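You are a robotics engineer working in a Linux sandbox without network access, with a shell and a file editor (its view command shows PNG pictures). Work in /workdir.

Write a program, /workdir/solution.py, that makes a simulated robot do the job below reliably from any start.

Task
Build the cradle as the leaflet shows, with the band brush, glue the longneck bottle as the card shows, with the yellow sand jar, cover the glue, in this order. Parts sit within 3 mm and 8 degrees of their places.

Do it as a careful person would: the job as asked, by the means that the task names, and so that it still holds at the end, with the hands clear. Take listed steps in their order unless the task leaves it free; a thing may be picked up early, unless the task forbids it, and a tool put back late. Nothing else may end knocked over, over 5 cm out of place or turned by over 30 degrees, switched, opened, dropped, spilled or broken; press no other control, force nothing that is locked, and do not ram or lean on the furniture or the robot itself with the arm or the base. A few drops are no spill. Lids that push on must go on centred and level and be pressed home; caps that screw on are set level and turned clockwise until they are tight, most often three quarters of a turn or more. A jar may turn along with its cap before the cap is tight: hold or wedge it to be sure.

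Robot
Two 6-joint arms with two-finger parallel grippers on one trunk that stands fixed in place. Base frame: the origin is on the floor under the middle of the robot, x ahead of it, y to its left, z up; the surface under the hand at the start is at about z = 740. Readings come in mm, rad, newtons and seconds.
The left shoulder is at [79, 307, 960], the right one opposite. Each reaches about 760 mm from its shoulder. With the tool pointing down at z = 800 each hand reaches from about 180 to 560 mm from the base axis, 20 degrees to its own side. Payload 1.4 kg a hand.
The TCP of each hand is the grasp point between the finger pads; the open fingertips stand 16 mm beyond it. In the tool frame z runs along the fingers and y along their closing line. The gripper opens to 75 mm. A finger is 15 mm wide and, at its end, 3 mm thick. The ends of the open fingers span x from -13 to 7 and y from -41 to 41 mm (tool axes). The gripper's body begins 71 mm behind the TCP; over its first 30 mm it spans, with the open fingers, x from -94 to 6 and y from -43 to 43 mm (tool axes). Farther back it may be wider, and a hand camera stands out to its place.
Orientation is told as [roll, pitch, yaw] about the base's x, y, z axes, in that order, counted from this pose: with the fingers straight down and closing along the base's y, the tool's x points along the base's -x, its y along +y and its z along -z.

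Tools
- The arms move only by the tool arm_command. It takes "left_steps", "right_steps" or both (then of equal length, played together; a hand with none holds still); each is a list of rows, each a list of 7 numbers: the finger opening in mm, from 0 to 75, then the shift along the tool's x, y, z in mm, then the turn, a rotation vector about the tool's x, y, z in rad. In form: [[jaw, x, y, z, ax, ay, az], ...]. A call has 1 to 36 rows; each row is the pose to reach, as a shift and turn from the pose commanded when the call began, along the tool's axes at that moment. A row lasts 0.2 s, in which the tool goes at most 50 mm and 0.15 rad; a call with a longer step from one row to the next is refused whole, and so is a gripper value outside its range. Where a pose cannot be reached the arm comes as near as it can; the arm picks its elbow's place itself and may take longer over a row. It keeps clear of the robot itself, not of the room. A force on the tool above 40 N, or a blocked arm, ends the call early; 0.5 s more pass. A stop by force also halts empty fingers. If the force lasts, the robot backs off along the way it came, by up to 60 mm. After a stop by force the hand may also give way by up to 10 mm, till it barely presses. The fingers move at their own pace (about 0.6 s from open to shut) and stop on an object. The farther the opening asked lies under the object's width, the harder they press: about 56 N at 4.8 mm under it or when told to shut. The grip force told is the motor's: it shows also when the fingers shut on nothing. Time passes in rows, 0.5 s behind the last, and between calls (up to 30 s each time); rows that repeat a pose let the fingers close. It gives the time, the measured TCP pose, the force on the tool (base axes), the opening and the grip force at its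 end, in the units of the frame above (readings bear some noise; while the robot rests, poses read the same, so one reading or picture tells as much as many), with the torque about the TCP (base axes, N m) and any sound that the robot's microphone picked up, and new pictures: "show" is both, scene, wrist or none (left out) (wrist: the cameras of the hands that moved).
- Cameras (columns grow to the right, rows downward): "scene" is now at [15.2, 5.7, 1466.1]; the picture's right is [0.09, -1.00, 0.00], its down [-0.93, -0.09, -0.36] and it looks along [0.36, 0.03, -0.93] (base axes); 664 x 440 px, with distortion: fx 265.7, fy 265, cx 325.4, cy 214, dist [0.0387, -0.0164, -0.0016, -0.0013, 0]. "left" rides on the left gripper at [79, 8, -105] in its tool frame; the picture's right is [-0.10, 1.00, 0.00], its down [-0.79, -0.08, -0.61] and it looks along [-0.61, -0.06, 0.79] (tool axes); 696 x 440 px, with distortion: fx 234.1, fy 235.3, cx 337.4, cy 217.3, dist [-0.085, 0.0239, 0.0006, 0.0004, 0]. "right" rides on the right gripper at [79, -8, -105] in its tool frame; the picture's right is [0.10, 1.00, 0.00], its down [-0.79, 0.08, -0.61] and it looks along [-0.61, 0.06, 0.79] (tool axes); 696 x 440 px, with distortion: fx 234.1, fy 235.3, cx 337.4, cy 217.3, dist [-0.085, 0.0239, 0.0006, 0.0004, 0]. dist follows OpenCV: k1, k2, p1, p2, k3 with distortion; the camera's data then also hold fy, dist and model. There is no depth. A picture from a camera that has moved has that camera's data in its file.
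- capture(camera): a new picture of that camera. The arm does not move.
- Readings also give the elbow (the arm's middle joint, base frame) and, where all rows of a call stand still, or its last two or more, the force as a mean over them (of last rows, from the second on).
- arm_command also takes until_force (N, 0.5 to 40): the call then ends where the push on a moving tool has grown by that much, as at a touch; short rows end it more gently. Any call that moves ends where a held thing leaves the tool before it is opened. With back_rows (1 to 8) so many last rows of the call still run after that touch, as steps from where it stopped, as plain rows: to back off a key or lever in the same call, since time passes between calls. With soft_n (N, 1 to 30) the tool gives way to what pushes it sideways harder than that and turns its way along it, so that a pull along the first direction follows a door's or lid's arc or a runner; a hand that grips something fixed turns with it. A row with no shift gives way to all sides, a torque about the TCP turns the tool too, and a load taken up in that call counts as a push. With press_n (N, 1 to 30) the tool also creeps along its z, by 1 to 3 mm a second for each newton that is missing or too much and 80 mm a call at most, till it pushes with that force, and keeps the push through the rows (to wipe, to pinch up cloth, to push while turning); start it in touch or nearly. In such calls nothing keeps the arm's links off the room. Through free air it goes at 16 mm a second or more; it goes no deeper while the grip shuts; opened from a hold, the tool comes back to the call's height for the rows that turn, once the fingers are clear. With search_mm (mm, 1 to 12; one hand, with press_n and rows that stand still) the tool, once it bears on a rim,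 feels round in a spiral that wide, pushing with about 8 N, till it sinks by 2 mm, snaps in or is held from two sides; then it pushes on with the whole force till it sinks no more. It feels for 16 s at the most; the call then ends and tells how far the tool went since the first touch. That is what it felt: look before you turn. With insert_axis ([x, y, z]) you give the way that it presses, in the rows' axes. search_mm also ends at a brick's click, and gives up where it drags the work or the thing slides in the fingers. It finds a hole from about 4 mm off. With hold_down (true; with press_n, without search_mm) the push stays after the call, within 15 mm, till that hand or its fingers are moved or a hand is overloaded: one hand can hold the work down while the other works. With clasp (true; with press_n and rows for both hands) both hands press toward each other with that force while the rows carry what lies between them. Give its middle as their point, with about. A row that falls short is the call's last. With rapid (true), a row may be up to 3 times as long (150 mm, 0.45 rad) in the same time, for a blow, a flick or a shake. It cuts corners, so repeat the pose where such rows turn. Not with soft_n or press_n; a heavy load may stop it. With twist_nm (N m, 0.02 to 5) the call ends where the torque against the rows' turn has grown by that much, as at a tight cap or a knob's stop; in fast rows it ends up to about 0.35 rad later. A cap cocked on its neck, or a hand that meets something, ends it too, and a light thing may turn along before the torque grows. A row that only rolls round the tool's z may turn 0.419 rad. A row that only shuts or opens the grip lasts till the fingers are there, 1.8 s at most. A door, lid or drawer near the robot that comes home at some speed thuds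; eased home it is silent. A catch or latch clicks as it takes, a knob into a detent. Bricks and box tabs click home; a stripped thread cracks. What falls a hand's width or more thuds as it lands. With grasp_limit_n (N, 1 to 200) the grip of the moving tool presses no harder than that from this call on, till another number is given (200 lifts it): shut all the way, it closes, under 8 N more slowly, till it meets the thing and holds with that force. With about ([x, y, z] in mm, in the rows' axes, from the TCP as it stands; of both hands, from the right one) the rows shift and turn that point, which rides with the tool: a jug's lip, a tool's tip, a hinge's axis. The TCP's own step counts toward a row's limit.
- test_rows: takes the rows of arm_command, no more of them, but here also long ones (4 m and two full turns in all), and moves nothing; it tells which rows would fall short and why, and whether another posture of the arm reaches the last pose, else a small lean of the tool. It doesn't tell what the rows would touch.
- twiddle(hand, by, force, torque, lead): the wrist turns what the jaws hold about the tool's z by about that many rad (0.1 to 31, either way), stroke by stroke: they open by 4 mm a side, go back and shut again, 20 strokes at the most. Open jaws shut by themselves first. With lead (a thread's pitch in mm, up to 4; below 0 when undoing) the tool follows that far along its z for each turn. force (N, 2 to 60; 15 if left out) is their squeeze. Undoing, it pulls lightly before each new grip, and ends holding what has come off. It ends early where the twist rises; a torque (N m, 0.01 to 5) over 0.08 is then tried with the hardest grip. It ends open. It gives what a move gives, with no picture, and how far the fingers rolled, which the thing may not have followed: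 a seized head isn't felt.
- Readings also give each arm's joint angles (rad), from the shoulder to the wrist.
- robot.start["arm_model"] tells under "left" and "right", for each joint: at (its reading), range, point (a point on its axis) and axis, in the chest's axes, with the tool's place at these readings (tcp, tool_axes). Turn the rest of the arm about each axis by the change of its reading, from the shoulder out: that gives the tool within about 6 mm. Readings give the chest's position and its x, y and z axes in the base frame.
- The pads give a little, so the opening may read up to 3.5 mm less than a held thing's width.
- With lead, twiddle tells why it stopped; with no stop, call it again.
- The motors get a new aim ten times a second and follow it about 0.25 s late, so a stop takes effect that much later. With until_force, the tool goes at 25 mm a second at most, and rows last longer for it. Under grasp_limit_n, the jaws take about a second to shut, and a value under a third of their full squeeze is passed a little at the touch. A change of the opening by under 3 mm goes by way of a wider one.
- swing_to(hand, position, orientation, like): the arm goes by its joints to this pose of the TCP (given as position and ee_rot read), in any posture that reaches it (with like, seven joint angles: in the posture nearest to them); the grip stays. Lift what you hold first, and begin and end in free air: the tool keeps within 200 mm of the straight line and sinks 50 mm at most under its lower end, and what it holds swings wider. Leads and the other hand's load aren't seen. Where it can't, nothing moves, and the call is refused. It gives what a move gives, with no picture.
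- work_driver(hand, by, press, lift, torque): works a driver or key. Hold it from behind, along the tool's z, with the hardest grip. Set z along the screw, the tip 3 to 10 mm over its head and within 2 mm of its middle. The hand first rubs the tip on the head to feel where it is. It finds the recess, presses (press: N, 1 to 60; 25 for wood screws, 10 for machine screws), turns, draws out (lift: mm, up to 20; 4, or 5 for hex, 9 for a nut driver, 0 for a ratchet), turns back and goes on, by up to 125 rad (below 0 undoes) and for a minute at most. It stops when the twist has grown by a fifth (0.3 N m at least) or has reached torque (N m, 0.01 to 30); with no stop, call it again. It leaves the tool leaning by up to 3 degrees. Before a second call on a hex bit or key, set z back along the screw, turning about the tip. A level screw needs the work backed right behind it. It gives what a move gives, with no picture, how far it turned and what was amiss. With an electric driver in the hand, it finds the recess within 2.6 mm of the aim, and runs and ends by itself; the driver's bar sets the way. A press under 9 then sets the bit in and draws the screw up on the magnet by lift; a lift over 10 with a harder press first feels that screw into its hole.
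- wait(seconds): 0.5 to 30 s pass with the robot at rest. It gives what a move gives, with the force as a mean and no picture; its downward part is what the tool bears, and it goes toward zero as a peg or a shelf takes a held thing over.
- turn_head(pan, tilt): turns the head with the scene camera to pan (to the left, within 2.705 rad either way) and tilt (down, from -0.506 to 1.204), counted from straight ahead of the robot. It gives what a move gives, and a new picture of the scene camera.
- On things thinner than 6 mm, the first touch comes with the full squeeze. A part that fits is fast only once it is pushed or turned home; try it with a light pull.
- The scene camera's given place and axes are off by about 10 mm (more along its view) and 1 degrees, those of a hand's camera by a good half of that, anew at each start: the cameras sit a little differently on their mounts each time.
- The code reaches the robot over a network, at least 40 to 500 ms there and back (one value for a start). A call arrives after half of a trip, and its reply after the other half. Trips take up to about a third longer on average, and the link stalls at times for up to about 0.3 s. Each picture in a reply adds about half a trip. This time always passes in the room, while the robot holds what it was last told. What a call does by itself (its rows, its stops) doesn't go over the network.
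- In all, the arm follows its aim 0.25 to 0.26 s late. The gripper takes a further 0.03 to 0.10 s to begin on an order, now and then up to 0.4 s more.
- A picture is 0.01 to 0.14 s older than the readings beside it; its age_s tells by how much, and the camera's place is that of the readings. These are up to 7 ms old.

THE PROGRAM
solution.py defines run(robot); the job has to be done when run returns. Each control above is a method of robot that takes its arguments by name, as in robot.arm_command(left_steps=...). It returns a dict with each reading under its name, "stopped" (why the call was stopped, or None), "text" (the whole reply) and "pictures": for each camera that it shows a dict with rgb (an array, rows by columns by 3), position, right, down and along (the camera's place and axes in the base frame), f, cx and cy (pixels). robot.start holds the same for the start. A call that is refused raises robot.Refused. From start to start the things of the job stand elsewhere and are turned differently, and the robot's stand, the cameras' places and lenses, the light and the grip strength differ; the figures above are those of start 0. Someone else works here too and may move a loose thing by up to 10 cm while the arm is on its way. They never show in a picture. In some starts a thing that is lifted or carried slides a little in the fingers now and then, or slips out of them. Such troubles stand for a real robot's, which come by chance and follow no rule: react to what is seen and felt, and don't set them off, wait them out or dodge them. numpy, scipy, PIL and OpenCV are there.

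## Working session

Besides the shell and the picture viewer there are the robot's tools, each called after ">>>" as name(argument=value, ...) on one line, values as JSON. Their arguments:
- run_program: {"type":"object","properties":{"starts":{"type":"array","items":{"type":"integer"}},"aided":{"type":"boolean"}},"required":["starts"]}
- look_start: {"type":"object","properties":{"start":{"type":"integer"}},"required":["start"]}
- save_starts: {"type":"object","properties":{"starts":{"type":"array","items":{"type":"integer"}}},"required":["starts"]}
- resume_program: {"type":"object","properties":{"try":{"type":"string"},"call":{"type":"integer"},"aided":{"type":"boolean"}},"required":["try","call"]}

Start 0 reads:
time_s: 0.0
left_position: [305.0, 413.3, 972.1]
left_ee_rot: [0.002, -0.003, 0.009]
left_wrist_force: [-0.6, -0.4, 0.9]
left_wrist_torque: [-0.01, 0.01, 0.03]
left_gripper_width: 75.0
left_finger_force: 0.1
left_joint angles: [-0.375, 0.141, 0.0, 1.703, 1.292, 1.573, -0.367]
left_elbow: [113.0, 321.2, 1221.1]
right_position: [268.3, 43.9, 975.6]
right_ee_rot: [0.004, -0.009, 0.017]
right_wrist_force: [0.2, 0.3, -0.1]
right_wrist_torque: [0.0, 0.01, 0.01]
right_gripper_width: 75.0
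right_finger_force: 0.1
right_joint angles: [0.941, 0.635, 0.0, 1.0, 1.497, 1.576, 0.923]
right_elbow: [163.9, -157.3, 1172.0]
chest position: [0.1, -0.2, 960.0]
chest axes: [[1.0, 0.0, 0.0], [0.0, 1.0, 0.0], [0.0, 0.0, 1.0]]
head pan, tilt: [0.093, 1.201]
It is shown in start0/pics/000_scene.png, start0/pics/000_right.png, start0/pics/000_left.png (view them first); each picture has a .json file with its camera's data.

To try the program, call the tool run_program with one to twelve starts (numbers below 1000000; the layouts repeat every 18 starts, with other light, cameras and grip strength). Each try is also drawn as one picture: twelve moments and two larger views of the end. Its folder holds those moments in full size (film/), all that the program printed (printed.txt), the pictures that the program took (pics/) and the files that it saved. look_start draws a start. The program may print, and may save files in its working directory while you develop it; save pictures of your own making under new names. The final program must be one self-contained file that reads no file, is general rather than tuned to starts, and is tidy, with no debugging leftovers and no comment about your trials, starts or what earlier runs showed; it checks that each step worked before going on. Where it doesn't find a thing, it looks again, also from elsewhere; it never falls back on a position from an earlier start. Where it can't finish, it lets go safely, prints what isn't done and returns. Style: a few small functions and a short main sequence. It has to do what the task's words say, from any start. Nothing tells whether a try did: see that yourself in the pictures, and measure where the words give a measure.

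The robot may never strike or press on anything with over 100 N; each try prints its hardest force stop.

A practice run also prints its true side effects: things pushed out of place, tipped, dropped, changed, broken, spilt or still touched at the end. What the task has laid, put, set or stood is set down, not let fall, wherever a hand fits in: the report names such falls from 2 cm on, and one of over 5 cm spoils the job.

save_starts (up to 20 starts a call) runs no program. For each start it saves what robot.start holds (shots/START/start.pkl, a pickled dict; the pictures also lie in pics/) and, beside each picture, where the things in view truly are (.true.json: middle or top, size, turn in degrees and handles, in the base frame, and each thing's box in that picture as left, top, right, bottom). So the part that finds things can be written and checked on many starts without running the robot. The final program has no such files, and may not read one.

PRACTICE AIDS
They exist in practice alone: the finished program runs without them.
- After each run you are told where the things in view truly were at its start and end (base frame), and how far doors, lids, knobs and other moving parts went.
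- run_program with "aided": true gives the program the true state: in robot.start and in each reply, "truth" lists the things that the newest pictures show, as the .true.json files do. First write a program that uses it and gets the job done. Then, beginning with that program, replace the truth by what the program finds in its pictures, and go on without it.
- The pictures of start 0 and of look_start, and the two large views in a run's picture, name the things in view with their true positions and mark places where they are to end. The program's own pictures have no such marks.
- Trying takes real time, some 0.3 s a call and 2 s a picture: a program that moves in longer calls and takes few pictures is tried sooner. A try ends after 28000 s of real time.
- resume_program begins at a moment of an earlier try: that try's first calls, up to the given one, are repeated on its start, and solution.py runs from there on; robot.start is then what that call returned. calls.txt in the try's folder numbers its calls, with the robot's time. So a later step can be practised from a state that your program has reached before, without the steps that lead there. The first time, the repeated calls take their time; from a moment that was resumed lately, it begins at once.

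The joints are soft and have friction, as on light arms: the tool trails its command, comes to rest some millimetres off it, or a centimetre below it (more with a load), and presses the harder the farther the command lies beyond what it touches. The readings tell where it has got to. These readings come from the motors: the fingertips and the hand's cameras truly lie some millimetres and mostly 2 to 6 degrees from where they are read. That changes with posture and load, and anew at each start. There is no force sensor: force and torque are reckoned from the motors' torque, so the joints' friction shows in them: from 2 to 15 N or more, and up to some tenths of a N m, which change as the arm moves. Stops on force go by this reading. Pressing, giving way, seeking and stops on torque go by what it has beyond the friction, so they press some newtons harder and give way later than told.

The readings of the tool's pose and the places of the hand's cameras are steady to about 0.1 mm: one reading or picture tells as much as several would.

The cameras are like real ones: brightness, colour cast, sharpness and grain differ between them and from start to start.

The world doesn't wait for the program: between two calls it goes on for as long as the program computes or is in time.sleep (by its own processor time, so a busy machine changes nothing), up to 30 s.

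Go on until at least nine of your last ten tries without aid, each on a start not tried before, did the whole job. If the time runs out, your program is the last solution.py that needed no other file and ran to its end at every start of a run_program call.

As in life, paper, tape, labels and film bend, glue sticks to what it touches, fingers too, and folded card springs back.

```bash
cd /workdir; ls -laR . | head -50; cat start0/pics/*.json; nproc; free -g; python3 -c "import cv2, scipy, numpy; print(cv2.__version__, scipy.__version__, numpy.__version__)"
```

```text
.:
total 16
drwxr-xr-x  4 agent agent 4096 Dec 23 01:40 .
drwxr-xr-x 22 root  root  4096 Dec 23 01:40 ..
drwxr-xr-x  2 agent agent 4096 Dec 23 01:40 pics
drwxr-xr-x  3 agent agent 4096 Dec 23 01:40 start0

./pics:
total 8
drwxr-xr-x 2 agent agent 4096 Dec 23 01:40 .
drwxr-xr-x 4 agent agent 4096 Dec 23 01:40 ..

./start0:
total 12
drwxr-xr-x 3 agent agent 4096 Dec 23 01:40 .
drwxr-xr-x 4 agent agent 4096 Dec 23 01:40 ..
drwxr-xr-x 2 agent agent 4096 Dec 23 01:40 pics

./start0/pics:
total 1212
drwxr-xr-x 2 agent agent   4096 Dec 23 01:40 .
drwxr-xr-x 3 agent agent   4096 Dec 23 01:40 ..
-rw-r--r-- 1 agent agent    274 Jan  1  1970 000_left.json
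-rw-r--r-- 1 agent agent 424170 Jan  1  1970 000_left.png
-rw-r--r-- 1 agent agent    272 Jan  1  1970 000_right.json
-rw-r--r-- 1 agent agent 418272 Jan  1  1970 000_right.png
-rw-r--r-- 1 agent agent    272 Jan  1  1970 000_scene.json
-rw-r--r-- 1 agent agent 369184 Jan  1  1970 000_scene.png
{"position": [224.8, 421.8, 1075.3], "right": [0.0883, 0.9961, 0.0036], "down": [0.7849, -0.0718, 0.6155], "along": [0.6134, -0.0515, -0.7882], "f": 234.1, "cx": 337.4, "cy": 217.3, "fy": 235.3, "dist": [-0.085, 0.0239, 0.0006, 0.0004, 0], "model": "radial", "age_s": 0.043}{"position": [187.6, 35.2, 1080.5], "right": [-0.1158, 0.9932, 0.0033], "down": [0.7794, 0.0888, 0.6201], "along": [0.6157, 0.0743, -0.7845], "f": 234.1, "cx": 337.4, "cy": 217.3, "fy": 235.3, "dist": [-0.085, 0.0239, 0.0006, 0.0004, 0], "model": "radial", "age_s": 0.043}{"position": [15.2, 5.7, 1466.1], "right": [0.0918, -0.9958, 0.0], "down": [-0.9281, -0.0856, -0.3624], "along": [0.3608, 0.0333, -0.932], "f": 265.7, "cx": 325.4, "cy": 214.0, "fy": 265.0, "dist": [0.0387, -0.0164, -0.0016, -0.0013, 0], "model": "radial", "age_s": 0.023}2
               total        used        free      shared  buff/cache   available
Mem:               3           0           3           0           0           3
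Swap:              0           0           0
4.12.0 1.16.1 2.3.5
```

View /workdir/start0/pics/000_scene.png

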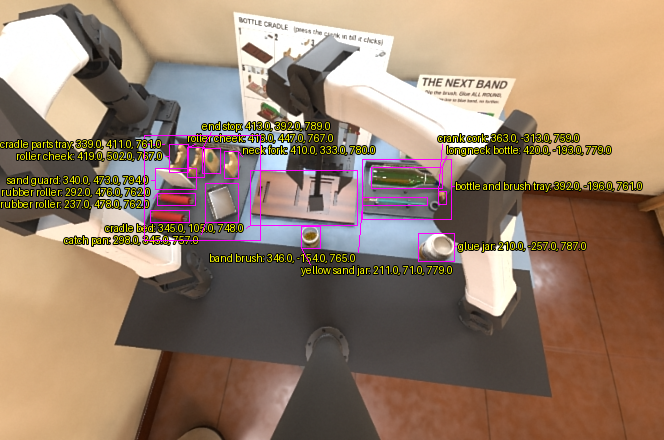

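View /workdir/start0/pics/000_right.png

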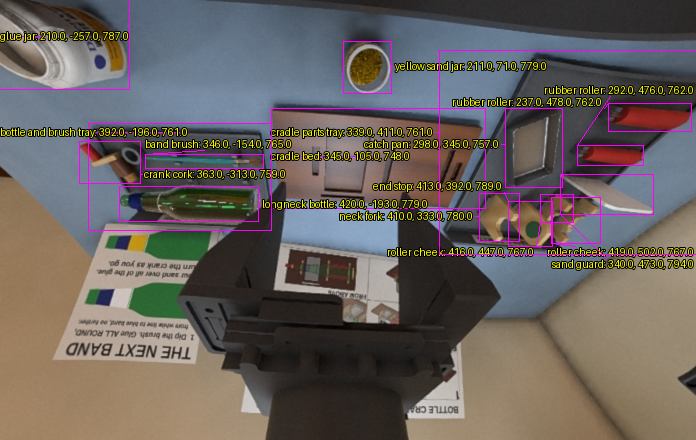

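View /workdir/start0/pics/000_left.png

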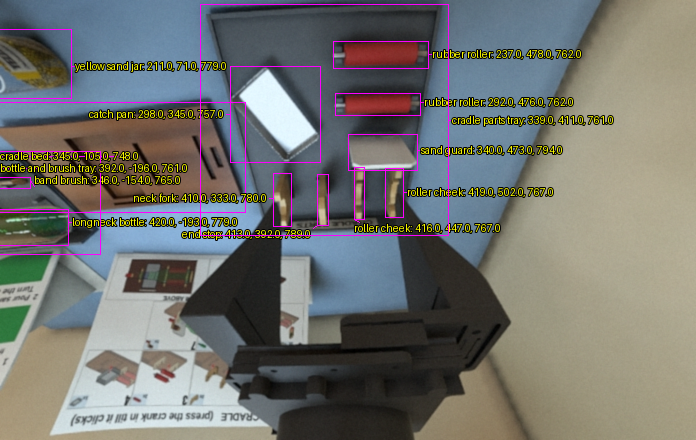

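>>> save_starts(starts=[0,1,2,3,4,5,6,7,8,9,10,11,12,13,14,15,16,17])

```text
shots/0: start.pkl, pics/000_scene.true.json, pics/000_right.true.json, pics/000_left.true.json
shots/1: start.pkl, pics/000_scene.true.json, pics/000_right.true.json, pics/000_left.true.json
shots/2: start.pkl, pics/000_scene.true.json, pics/000_right.true.json, pics/000_left.true.json
shots/3: start.pkl, pics/000_scene.true.json, pics/000_right.true.json, pics/000_left.true.json
shots/4: start.pkl, pics/000_scene.true.json, pics/000_right.true.json, pics/000_left.true.json
shots/5: start.pkl, pics/000_scene.true.json, pics/000_right.true.json, pics/000_left.true.json
shots/6: start.pkl, pics/000_scene.true.json, pics/000_right.true.json, pics/000_left.true.json
shots/7: start.pkl, pics/000_scene.true.json, pics/000_right.true.json, pics/000_left.true.json
shots/8: start.pkl, pics/000_scene.true.json, pics/000_right.true.json, pics/000_left.true.json
shots/9: start.pkl, pics/000_scene.true.json, pics/000_right.true.json, pics/000_left.true.json
shots/10: start.pkl, pics/000_scene.true.json, pics/000_right.true.json, pics/000_left.true.json
shots/11: start.pkl, pics/000_scene.true.json, pics/000_right.true.json, pics/000_left.true.json
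shots/12: start.pkl, pics/000_scene.true.json, pics/000_right.true.json, pics/000_left.true.json
shots/13: start.pkl, pics/000_scene.true.json, pics/000_right.true.json, pics/000_left.true.json
shots/14: start.pkl, pics/000_scene.true.json, pics/000_right.true.json, pics/000_left.true.json
shots/15: start.pkl, pics/000_scene.true.json, pics/000_right.true.json, pics/000_left.true.json
shots/16: start.pkl, pics/000_scene.true.json, pics/000_right.true.json, pics/000_left.true.json
shots/17: start.pkl, pics/000_scene.true.json, pics/000_right.true.json, pics/000_left.true.json
```

>>> look_start(start=1)

```text
time_s: 0.0
left_position: [236.9, 495.7, 969.1]
left_ee_rot: [0.002, 0.007, 0.016]
left_wrist_force: [0.3, 0.0, 0.8]
left_wrist_torque: [0.0, -0.01, 0.0]
left_gripper_width: 75.0
left_finger_force: 0.0
left_joint angles: [-0.723, 0.093, 0.0, 1.772, 1.279, 1.578, -0.707]
left_elbow: [93.0, 328.9, 1223.0]
right_position: [286.9, -430.2, 990.8]
right_ee_rot: [-0.005, 0.007, -0.014]
right_wrist_force: [1.0, 1.0, 0.5]
right_wrist_torque: [-0.01, -0.01, -0.02]
right_gripper_width: 75.0
right_finger_force: 0.0
right_joint angles: [-0.447, 0.11, 0.0, 1.667, 1.367, 1.578, -0.433]
right_elbow: [104.0, -321.0, 1222.1]
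chest position: [0.1, -0.1, 959.9]
chest axes: [[1.0, 0.0004, 0.0], [-0.0004, 1.0, 0.0], [0.0, 0.0, 1.0]]
head pan, tilt: [0.072, 1.058]
pictures: runs/002_start1/pics/000_scene.png, runs/002_start1/pics/000_right.png, runs/002_start1/pics/000_left.png
```

```bash
cd /workdir; ls shots/0 shots/0/pics; cat shots/0/pics/000_scene.true.json; echo; python3 -c "
import pickle
d=pickle.load(open('shots/0/start.pkl','rb'))
for k,v in d.items():
    if k!='pictures': print(k,v)
print({k:(v if k!='rgb' else v.shape) for k,v in d['pictures']['left'].items()})
"
```

```text
shots/0:
pics
start.pkl

shots/0/pics:
000_left.json
000_left.png
000_left.true.json
000_right.json
000_right.png
000_right.true.json
000_scene.json
000_scene.png
000_scene.true.json
{"time_s": 0.0, "things": [{"name": "cradle bed", "centre": [345.0, 105.0, 748.0], "size": [300.0, 144.0, 16.0], "yaw": -90.0, "tilt": 0, "foot_top_z": [740.0, 756.0], "box": [250, 170, 357, 225]}, {"name": "roller cheek", "centre": [419.0, 502.0, 767.0], "size": [9.0, 90.0, 42.0], "yaw": -93.0, "tilt": 0, "foot_top_z": [746.0, 788.0], "box": [169, 144, 188, 172]}, {"name": "roller cheek", "centre": [416.0, 447.0, 767.0], "size": [9.0, 90.0, 42.0], "yaw": -93.0, "tilt": 0, "foot_top_z": [746.0, 788.0], "box": [187, 147, 204, 177]}, {"name": "rubber roller", "centre": [237.0, 478.0, 762.0], "size": [22.0, 22.0, 108.0], "yaw": -5.0, "tilt": 90, "foot_top_z": [751.0, 773.0], "box": [150, 210, 189, 222]}, {"name": "rubber roller", "centre": [292.0, 476.0, 762.0], "size": [22.0, 22.0, 108.0], "yaw": -5.0, "tilt": 90, "foot_top_z": [751.0, 773.0], "box": [157, 193, 195, 205]}, {"name": "end stop", "centre": [413.0, 392.0, 789.0], "size": [12.0, 48.0, 86.0], "yaw": -93.0, "tilt": 0, "foot_top_z": [746.0, 832.0], "box": [202, 148, 220, 173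]}, {"name": "neck fork", "centre": [410.0, 333.0, 780.0], "size": [9.0, 60.0, 69.0], "yaw": -93.0, "tilt": 0, "foot_top_z": [746.0, 815.0], "box": [224, 151, 238, 178]}, {"name": "catch pan", "centre": [298.0, 345.0, 757.0], "size": [62.0, 104.0, 22.0], "yaw": 120.0, "tilt": 0, "foot_top_z": [746.0, 768.0], "box": [205, 183, 238, 222]}, {"name": "sand guard", "centre": [340.0, 473.0, 794.0], "size": [74.0, 5.0, 96.0], "yaw": -93.0, "tilt": 0, "foot_top_z": [746.0, 842.0], "box": [155, 168, 196, 189]}, {"name": "longneck bottle", "centre": [420.0, -193.0, 779.0], "size": [60.0, 60.0, 228.0], "yaw": 111.0, "tilt": 90, "foot_top_z": [749.0, 809.0], "box": [371, 167, 442, 188]}, {"name": "crank cork", "centre": [363.0, -313.0, 759.0], "size": [48.0, 24.0, 74.0], "yaw": -72.0, "tilt": 90, "foot_top_z": [745.0, 772.0], "box": [438, 191, 446, 204]}, {"name": "band brush", "centre": [346.0, -154.0, 765.0], "size": [183.0, 10.0, 10.0], "yaw": 91.0, "tilt": 1, "foot_top_z": [760.0, 771.0], "box": [362, 197, 427, 205]}, {"name": "yellow sand jar", "centre": [211.0, 71.0, 779.0], "size": [47.0, 47.0, 78.0], "yaw": -146.0, "tilt": 0, "foot_top_z": [740.0, 818.0], "box": [301, 226, 320, 248]}, {"name": "cradle parts tray", "centre": [339.0, 411.0, 761.0], "size": [260.0, 300.0, 42.0], "yaw": -93.0, "tilt": 0, "foot_top_z": [740.0, 782.0], "box": [144, 135, 260, 240]}, {"name": "bottle and brush tray", "centre": [392.0, -196.0, 761.0], "size": [260.0, 160.0, 42.0], "yaw": -89.0, "tilt": 0, "foot_top_z": [740.0, 782.0], "box": [362, 159, 451, 219]}, {"name": "glue jar", "centre": [210.0, -257.0, 787.0], "size": [67.0, 67.0, 94.0], "yaw": 96.0, "tilt": 0, "foot_top_z": [740.0, 833.0], "box": [418, 233, 454, 261]}]}
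stopped None
text time_s: 0.0
left_position: [305.0, 413.3, 972.1]
left_ee_rot: [0.002, -0.003, 0.009]
left_wrist_force: [-0.6, -0.4, 0.9]
left_wrist_torque: [-0.01, 0.01, 0.03]
left_gripper_width: 75.0
left_finger_force: 0.1
left_joint angles: [-0.375, 0.141, 0.0, 1.703, 1.292, 1.573, -0.367]
left_elbow: [113.0, 321.2, 1221.1]
right_position: [268.3, 43.9, 975.6]
right_ee_rot: [0.004, -0.009, 0.017]
right_wrist_force: [0.2, 0.3, -0.1]
right_wrist_torque: [0.0, 0.01, 0.01]
right_gripper_width: 75.0
right_finger_force: 0.1
right_joint angles: [0.941, 0.635, 0.0, 1.0, 1.497, 1.576, 0.923]
right_elbow: [163.9, -157.3, 1172.0]
chest position: [0.1, -0.2, 960.0]
chest axes: [[1.0, 0.0, 0.0], [0.0, 1.0, 0.0], [0.0, 0.0, 1.0]]
head pan, tilt: [0.093, 1.201]
time_s 0.0
left_position [305.0, 413.3, 972.1]
left_ee_rot [0.002, -0.003, 0.009]
left_wrist_force [-0.6, -0.4, 0.9]
left_wrist_torque [-0.01, 0.01, 0.03]
left_gripper_width 75.0
left_finger_force 0.1
left_joint angles [-0.375, 0.141, 0.0, 1.703, 1.292, 1.573, -0.367]
left_elbow [113.0, 321.2, 1221.1]
right_position [268.3, 43.9, 975.6]
right_ee_rot [0.004, -0.009, 0.017]
right_wrist_force [0.2, 0.3, -0.1]
right_wrist_torque [0.0, 0.01, 0.01]
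right_gripper_width 75.0
right_finger_force 0.1
right_joint angles [0.941, 0.635, 0.0, 1.0, 1.497, 1.576, 0.923]
right_elbow [163.9, -157.3, 1172.0]
chest position [0.1, -0.2, 960.0]
chest axes [[1.0, 0.0, 0.0], [0.0, 1.0, 0.0], [0.0, 0.0, 1.0]]
head pan, tilt [0.093, 1.201]
arm_model {'left': {'at': [-0.37455, 0.14172, 0.0, 1.70327, 1.29207, 1.57167, -0.36652], 'range': [[-2.58309, 3.01942], [-1.53589, 2.05949], [0.0, 0.0], [0.03491, 3.05433], [-1.53589, 1.53589], [0.03491, 3.10669], [-2.05949, 2.05949]], 'point': [[60.0, 300.0, -40.9], [78.6, 307.3, 0.0], [78.6, 307.3, 0.0], [113.3, 320.9, 261.4], [347.9, 413.2, 252.8], [385.0, 427.8, 178.9], [348.4, 413.4, 143.5]], 'axis': [[0.0, 0.0, -1.0], [-0.3659, 0.9306, 0.0], [0.0, 0.0, 0.0], [-0.3659, 0.9306, 0.0], [-0.3659, 0.9306, 0.0], [0.9306, 0.3659, 0.0045], [-0.0038, -0.0025, 1.0]], 'slides': [False, False, False, False, False, False, False], 'tcp': [304.9, 413.4, 12.3], 'tool_axes': [[-1.0, -0.008, -0.0039], [-0.008, 1.0, 0.0024], [0.0038, 0.0025, -1.0]]}, 'right': {'at': [0.94091, 0.63565, 0.0, 1.00077, 1.49697, 1.57568, 0.92398], 'range': [[-2.58309, 3.01942], [-1.53589, 2.05949], [0.0, 0.0], [0.03491, 3.05433], [-1.53589, 1.53589], [0.03491, 3.10669], [-2.05949, 2.05949]], 'point': [[60.0, -300.0, -40.9], [71.8, -283.8, 0.0], [71.8, -283.8, 0.0], [164.1, -157.2, 212.4], [310.4, 43.6, 256.3], [334.0, 76.0, 182.6], [311.1, 44.2, 147.0]], 'axis': [[0.0, 0.0, 1.0], [-0.8081, 0.589, 0.0], [0.0, 0.0, 0.0], [-0.8081, 0.589, 0.0], [-0.8081, 0.589, 0.0], [-0.589, -0.8081, -0.0083], [0.0089, 0.0038, -1.0]], 'slides': [False, False, False, False, False, False, False], 'tcp': [268.3, 43.9, 15.6], 'tool_axes': [[-0.9998, -0.017, -0.0089], [-0.017, 0.9999, 0.0037], [0.0089, 0.0038, -1.0]]}}
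{'position': array([ 224.8,  421.8, 1075.3]), 'right': array([0.0883, 0.9961, 0.0036]), 'down': array([ 0.7849, -0.0718,  0.6155]), 'along': array([ 0.6134, -0.0515, -0.7882]), 'f': 234.1, 'cx': 337.4, 'cy': 217.3, 'fy': 235.3, 'dist': array([-0.085 ,  0.0239,  0.0006,  0.0004,  0.    ]), 'model': 'radial', 'age_s': 0.043, 'rgb': (440, 696, 3)}
```

View /workdir/runs/002_start1/pics/000_scene.png

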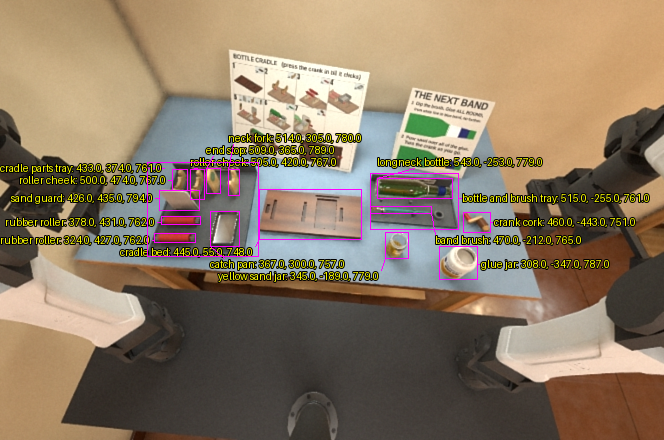

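```bash
cd /workdir; mkdir -p tmp; cat > tmp/mont.py <<'E'
import pickle, numpy as np, cv2, json
for g in range(3):
    ims=[]
    for s in range(g*6,g*6+6):
        d=pickle.load(open(f'shots/{s}/start.pkl','rb'))
        im=d['pictures']['scene']['rgb'][0:330,90:590,::-1].copy()
        im=cv2.resize(im,None,fx=1.6,fy=1.6,interpolation=cv2.INTER_CUBIC)
        cv2.putText(im,str(s),(10,30),0,1,(0,0,255),2)
        ims.append(im)
    cv2.imwrite(f'tmp/m{g}.png',np.vstack([np.hstack(ims[i:i+2]) for i in (0,2,4)]))
for s in range(18):
    T={}
    for c in ('scene','left','right'):
        for t in json.load(open(f'shots/{s}/pics/000_{c}.true.json'))['things']:
            T[(t['name'],tuple(t['centre']))]=t
    json.dump(list(T.values()),open(f'tmp/true{s}.json','w'))
names=sorted({t['name'] for s in range(18) for t in json.load(open(f'tmp/true{s}.json'))})
for n in names:
    print(n)
    for s in range(18):
        print('  ',s,*[(*map(int,t['centre']),'|',*map(int,t['size']),'|',int(t['yaw']),t['tilt']) for t in json.load(open(f'tmp/true{s}.json')) if t['name']==n])
E
python3 tmp/mont.py | tr -d "'," > tmp/table.txt; grep -A18 -E "^(cradle bed|glue jar|yellow|crank|longneck|cradle parts)" tmp/table.txt
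```

```text
cradle bed
   0 (345 105 748 | 300 144 16 | -90 0)
   1 (445 55 748 | 300 144 16 | -90 0)
   2 (395 55 748 | 300 144 16 | -90 0)
   3 (345 55 748 | 300 144 16 | -90 0)
   4 (395 -45 748 | 300 144 16 | -90 0)
   5 (387 42 748 | 300 144 16 | 87 0)
   6 (422 85 748 | 300 144 16 | 0 0)
   7 (495 5 748 | 300 144 16 | -90 0)
   8 (480 -145 748 | 300 144 16 | -70 0)
   9 (495 105 748 | 300 144 16 | -90 0)
   10 (480 117 748 | 300 144 16 | -176 0)
   11 (495 55 748 | 300 144 16 | -90 0)
   12 (495 55 748 | 300 144 16 | -90 0)
   13 (494 -45 748 | 300 144 16 | -15 0)
   14 (486 -5 748 | 300 144 16 | -22 0)
   15 (495 -95 748 | 300 144 16 | -90 0)
   16 (321 59 748 | 300 144 16 | -172 0)
   17 (395 55 748 | 300 144 16 | -90 0)
cradle parts tray
   0 (339 411 761 | 260 300 42 | -93 0)
   1 (433 374 761 | 260 300 42 | -85 0)
   2 (389 375 761 | 260 300 42 | -93 0)
   3 (335 380 761 | 260 300 42 | -90 0)
   4 (381 285 761 | 260 300 42 | -87 0)
   5 (418 349 761 | 260 300 42 | -87 0)
   6 (444 348 761 | 260 300 42 | -84 0)
   7 (499 328 761 | 260 300 42 | -87 0)
   8 (417 188 761 | 260 300 42 | -91 0)
   9 (479 432 761 | 260 300 42 | -92 0)
   10 (466 377 761 | 260 300 42 | -90 0)
   11 (485 385 761 | 260 300 42 | -82 0)
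   12 (469 373 761 | 260 300 42 | -92 0)
   13 (488 290 761 | 260 300 42 | -89 0)
   14 (496 279 761 | 260 300 42 | -85 0)
   15 (484 224 761 | 260 300 42 | -91 0)
   16 (325 347 761 | 260 300 42 | -89 0)
   17 (371 387 761 | 260 300 42 | -89 0)
crank cork
   0 (363 -313 759 | 48 24 74 | -72 90)
   1 (460 -443 751 | 48 24 74 | 114 90)
   2 (342 -397 751 | 48 24 74 | 113 90)
   3 (330 -379 756 | 48 24 74 | 10 90)
   4 (373 -478 751 | 48 24 74 | -25 90)
   5 (355 -425 751 | 48 24 74 | 106 90)
   6 (467 -426 751 | 48 24 74 | -7 90)
   7 (618 -130 751 | 48 24 74 | 62 90)
   8 (324 -432 751 | 48 24 74 | 11 90)
   9 (621 -25 751 | 48 24 74 | -64 90)
   10 (481 -364 766 | 48 24 74 | 97 47)
   11 (508 -366 759 | 48 24 74 | -129 95)
   12 (360 -66 751 | 48 24 74 | 151 90)
   13 (493 -481 751 | 48 24 74 | -114 90)
   14 (429 -460 751 | 48 24 74 | 96 90)
   15 (652 -200 751 | 48 24 74 | -24 90)
   16 (312 -428 751 | 48 24 74 | 94 90)
   17 (367 -203 752 | 48 24 74 | -38 98)
--
glue jar
   0 (210 -257 787 | 67 67 94 | 96 0)
   1 (308 -347 787 | 67 67 94 | 104 0)
   2 (313 -310 787 | 67 67 94 | 95 0)
   3 (231 -332 787 | 67 67 94 | 67 0)
   4 (290 -436 787 | 67 67 94 | 78 0)
   5 (315 -280 787 | 67 67 94 | 110 0)
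   6 (321 -343 787 | 67 67 94 | 57 0)
   7 (389 -383 787 | 67 67 94 | 62 0)
   8 (369 -522 787 | 67 67 94 | 96 0)
   9 (403 -302 787 | 67 67 94 | 99 0)
   10 (411 -293 787 | 67 67 94 | 82 0)
   11 (405 -354 787 | 67 67 94 | 78 0)
   12 (398 -285 787 | 67 67 94 | 121 0)
   13 (409 -314 787 | 67 67 94 | 62 0)
   14 (411 -370 787 | 67 67 94 | 87 0)
   15 (372 -491 787 | 67 67 94 | 56 0)
   16 (223 -299 787 | 67 67 94 | 75 0)
   17 (277 -344 787 | 67 67 94 | 104 0)
longneck bottle
   0 (420 -193 779 | 60 60 228 | 111 90)
   1 (543 -253 779 | 60 60 228 | 106 90)
   2 (493 -253 779 | 60 60 228 | 106 90)
   3 (442 -252 779 | 60 60 228 | 115 90)
   4 (493 -353 779 | 60 60 228 | 112 90)
   5 (543 -253 779 | 60 60 228 | 106 90)
   6 (543 -223 779 | 60 60 228 | 102 90)
   7 (580 -327 779 | 60 60 228 | 106 90)
   8 (543 -453 779 | 60 60 228 | 106 90)
   9 (602 -205 779 | 60 60 228 | 107 90)
   10 (586 -255 779 | 60 60 228 | 109 90)
   11 (583 -251 779 | 60 60 228 | 110 90)
   12 (584 -256 779 | 60 60 228 | 108 90)
   13 (602 -308 779 | 60 60 228 | 104 90)
   14 (590 -288 779 | 60 60 228 | 105 90)
   15 (597 -417 779 | 60 60 228 | 106 90)
   16 (445 -243 779 | 60 60 228 | 106 90)
   17 (493 -253 779 | 60 60 228 | 111 90)
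--
yellow sand jar
   0 (211 71 779 | 47 47 78 | -146 0)
   1 (345 -189 779 | 47 47 78 | -53 0)
   2 (255 152 779 | 47 47 78 | 11 0)
   3 (279 -207 779 | 47 47 78 | 163 0)
   4 (275 -272 779 | 47 47 78 | -168 0)
   5 (387 -176 779 | 47 47 78 | 75 0)
   6 (317 -174 779 | 47 47 78 | 9 0)
   7 (360 -198 779 | 47 47 78 | -64 0)
   8 (313 -168 779 | 47 47 78 | -53 0)
   9 (404 -148 779 | 47 47 78 | 58 0)
   10 (347 -18 779 | 47 47 78 | 16 0)
   11 (396 -244 779 | 47 47 78 | -125 0)
   12 (410 -163 779 | 47 47 78 | 38 0)
   13 (349 -212 779 | 47 47 78 | 61 0)
   14 (390 -270 779 | 47 47 78 | 152 0)
   15 (339 -96 779 | 47 47 78 | -5 0)
   16 (276 -169 779 | 47 47 78 | 71 0)
   17 (276 -247 779 | 47 47 78 | -137 0)
```

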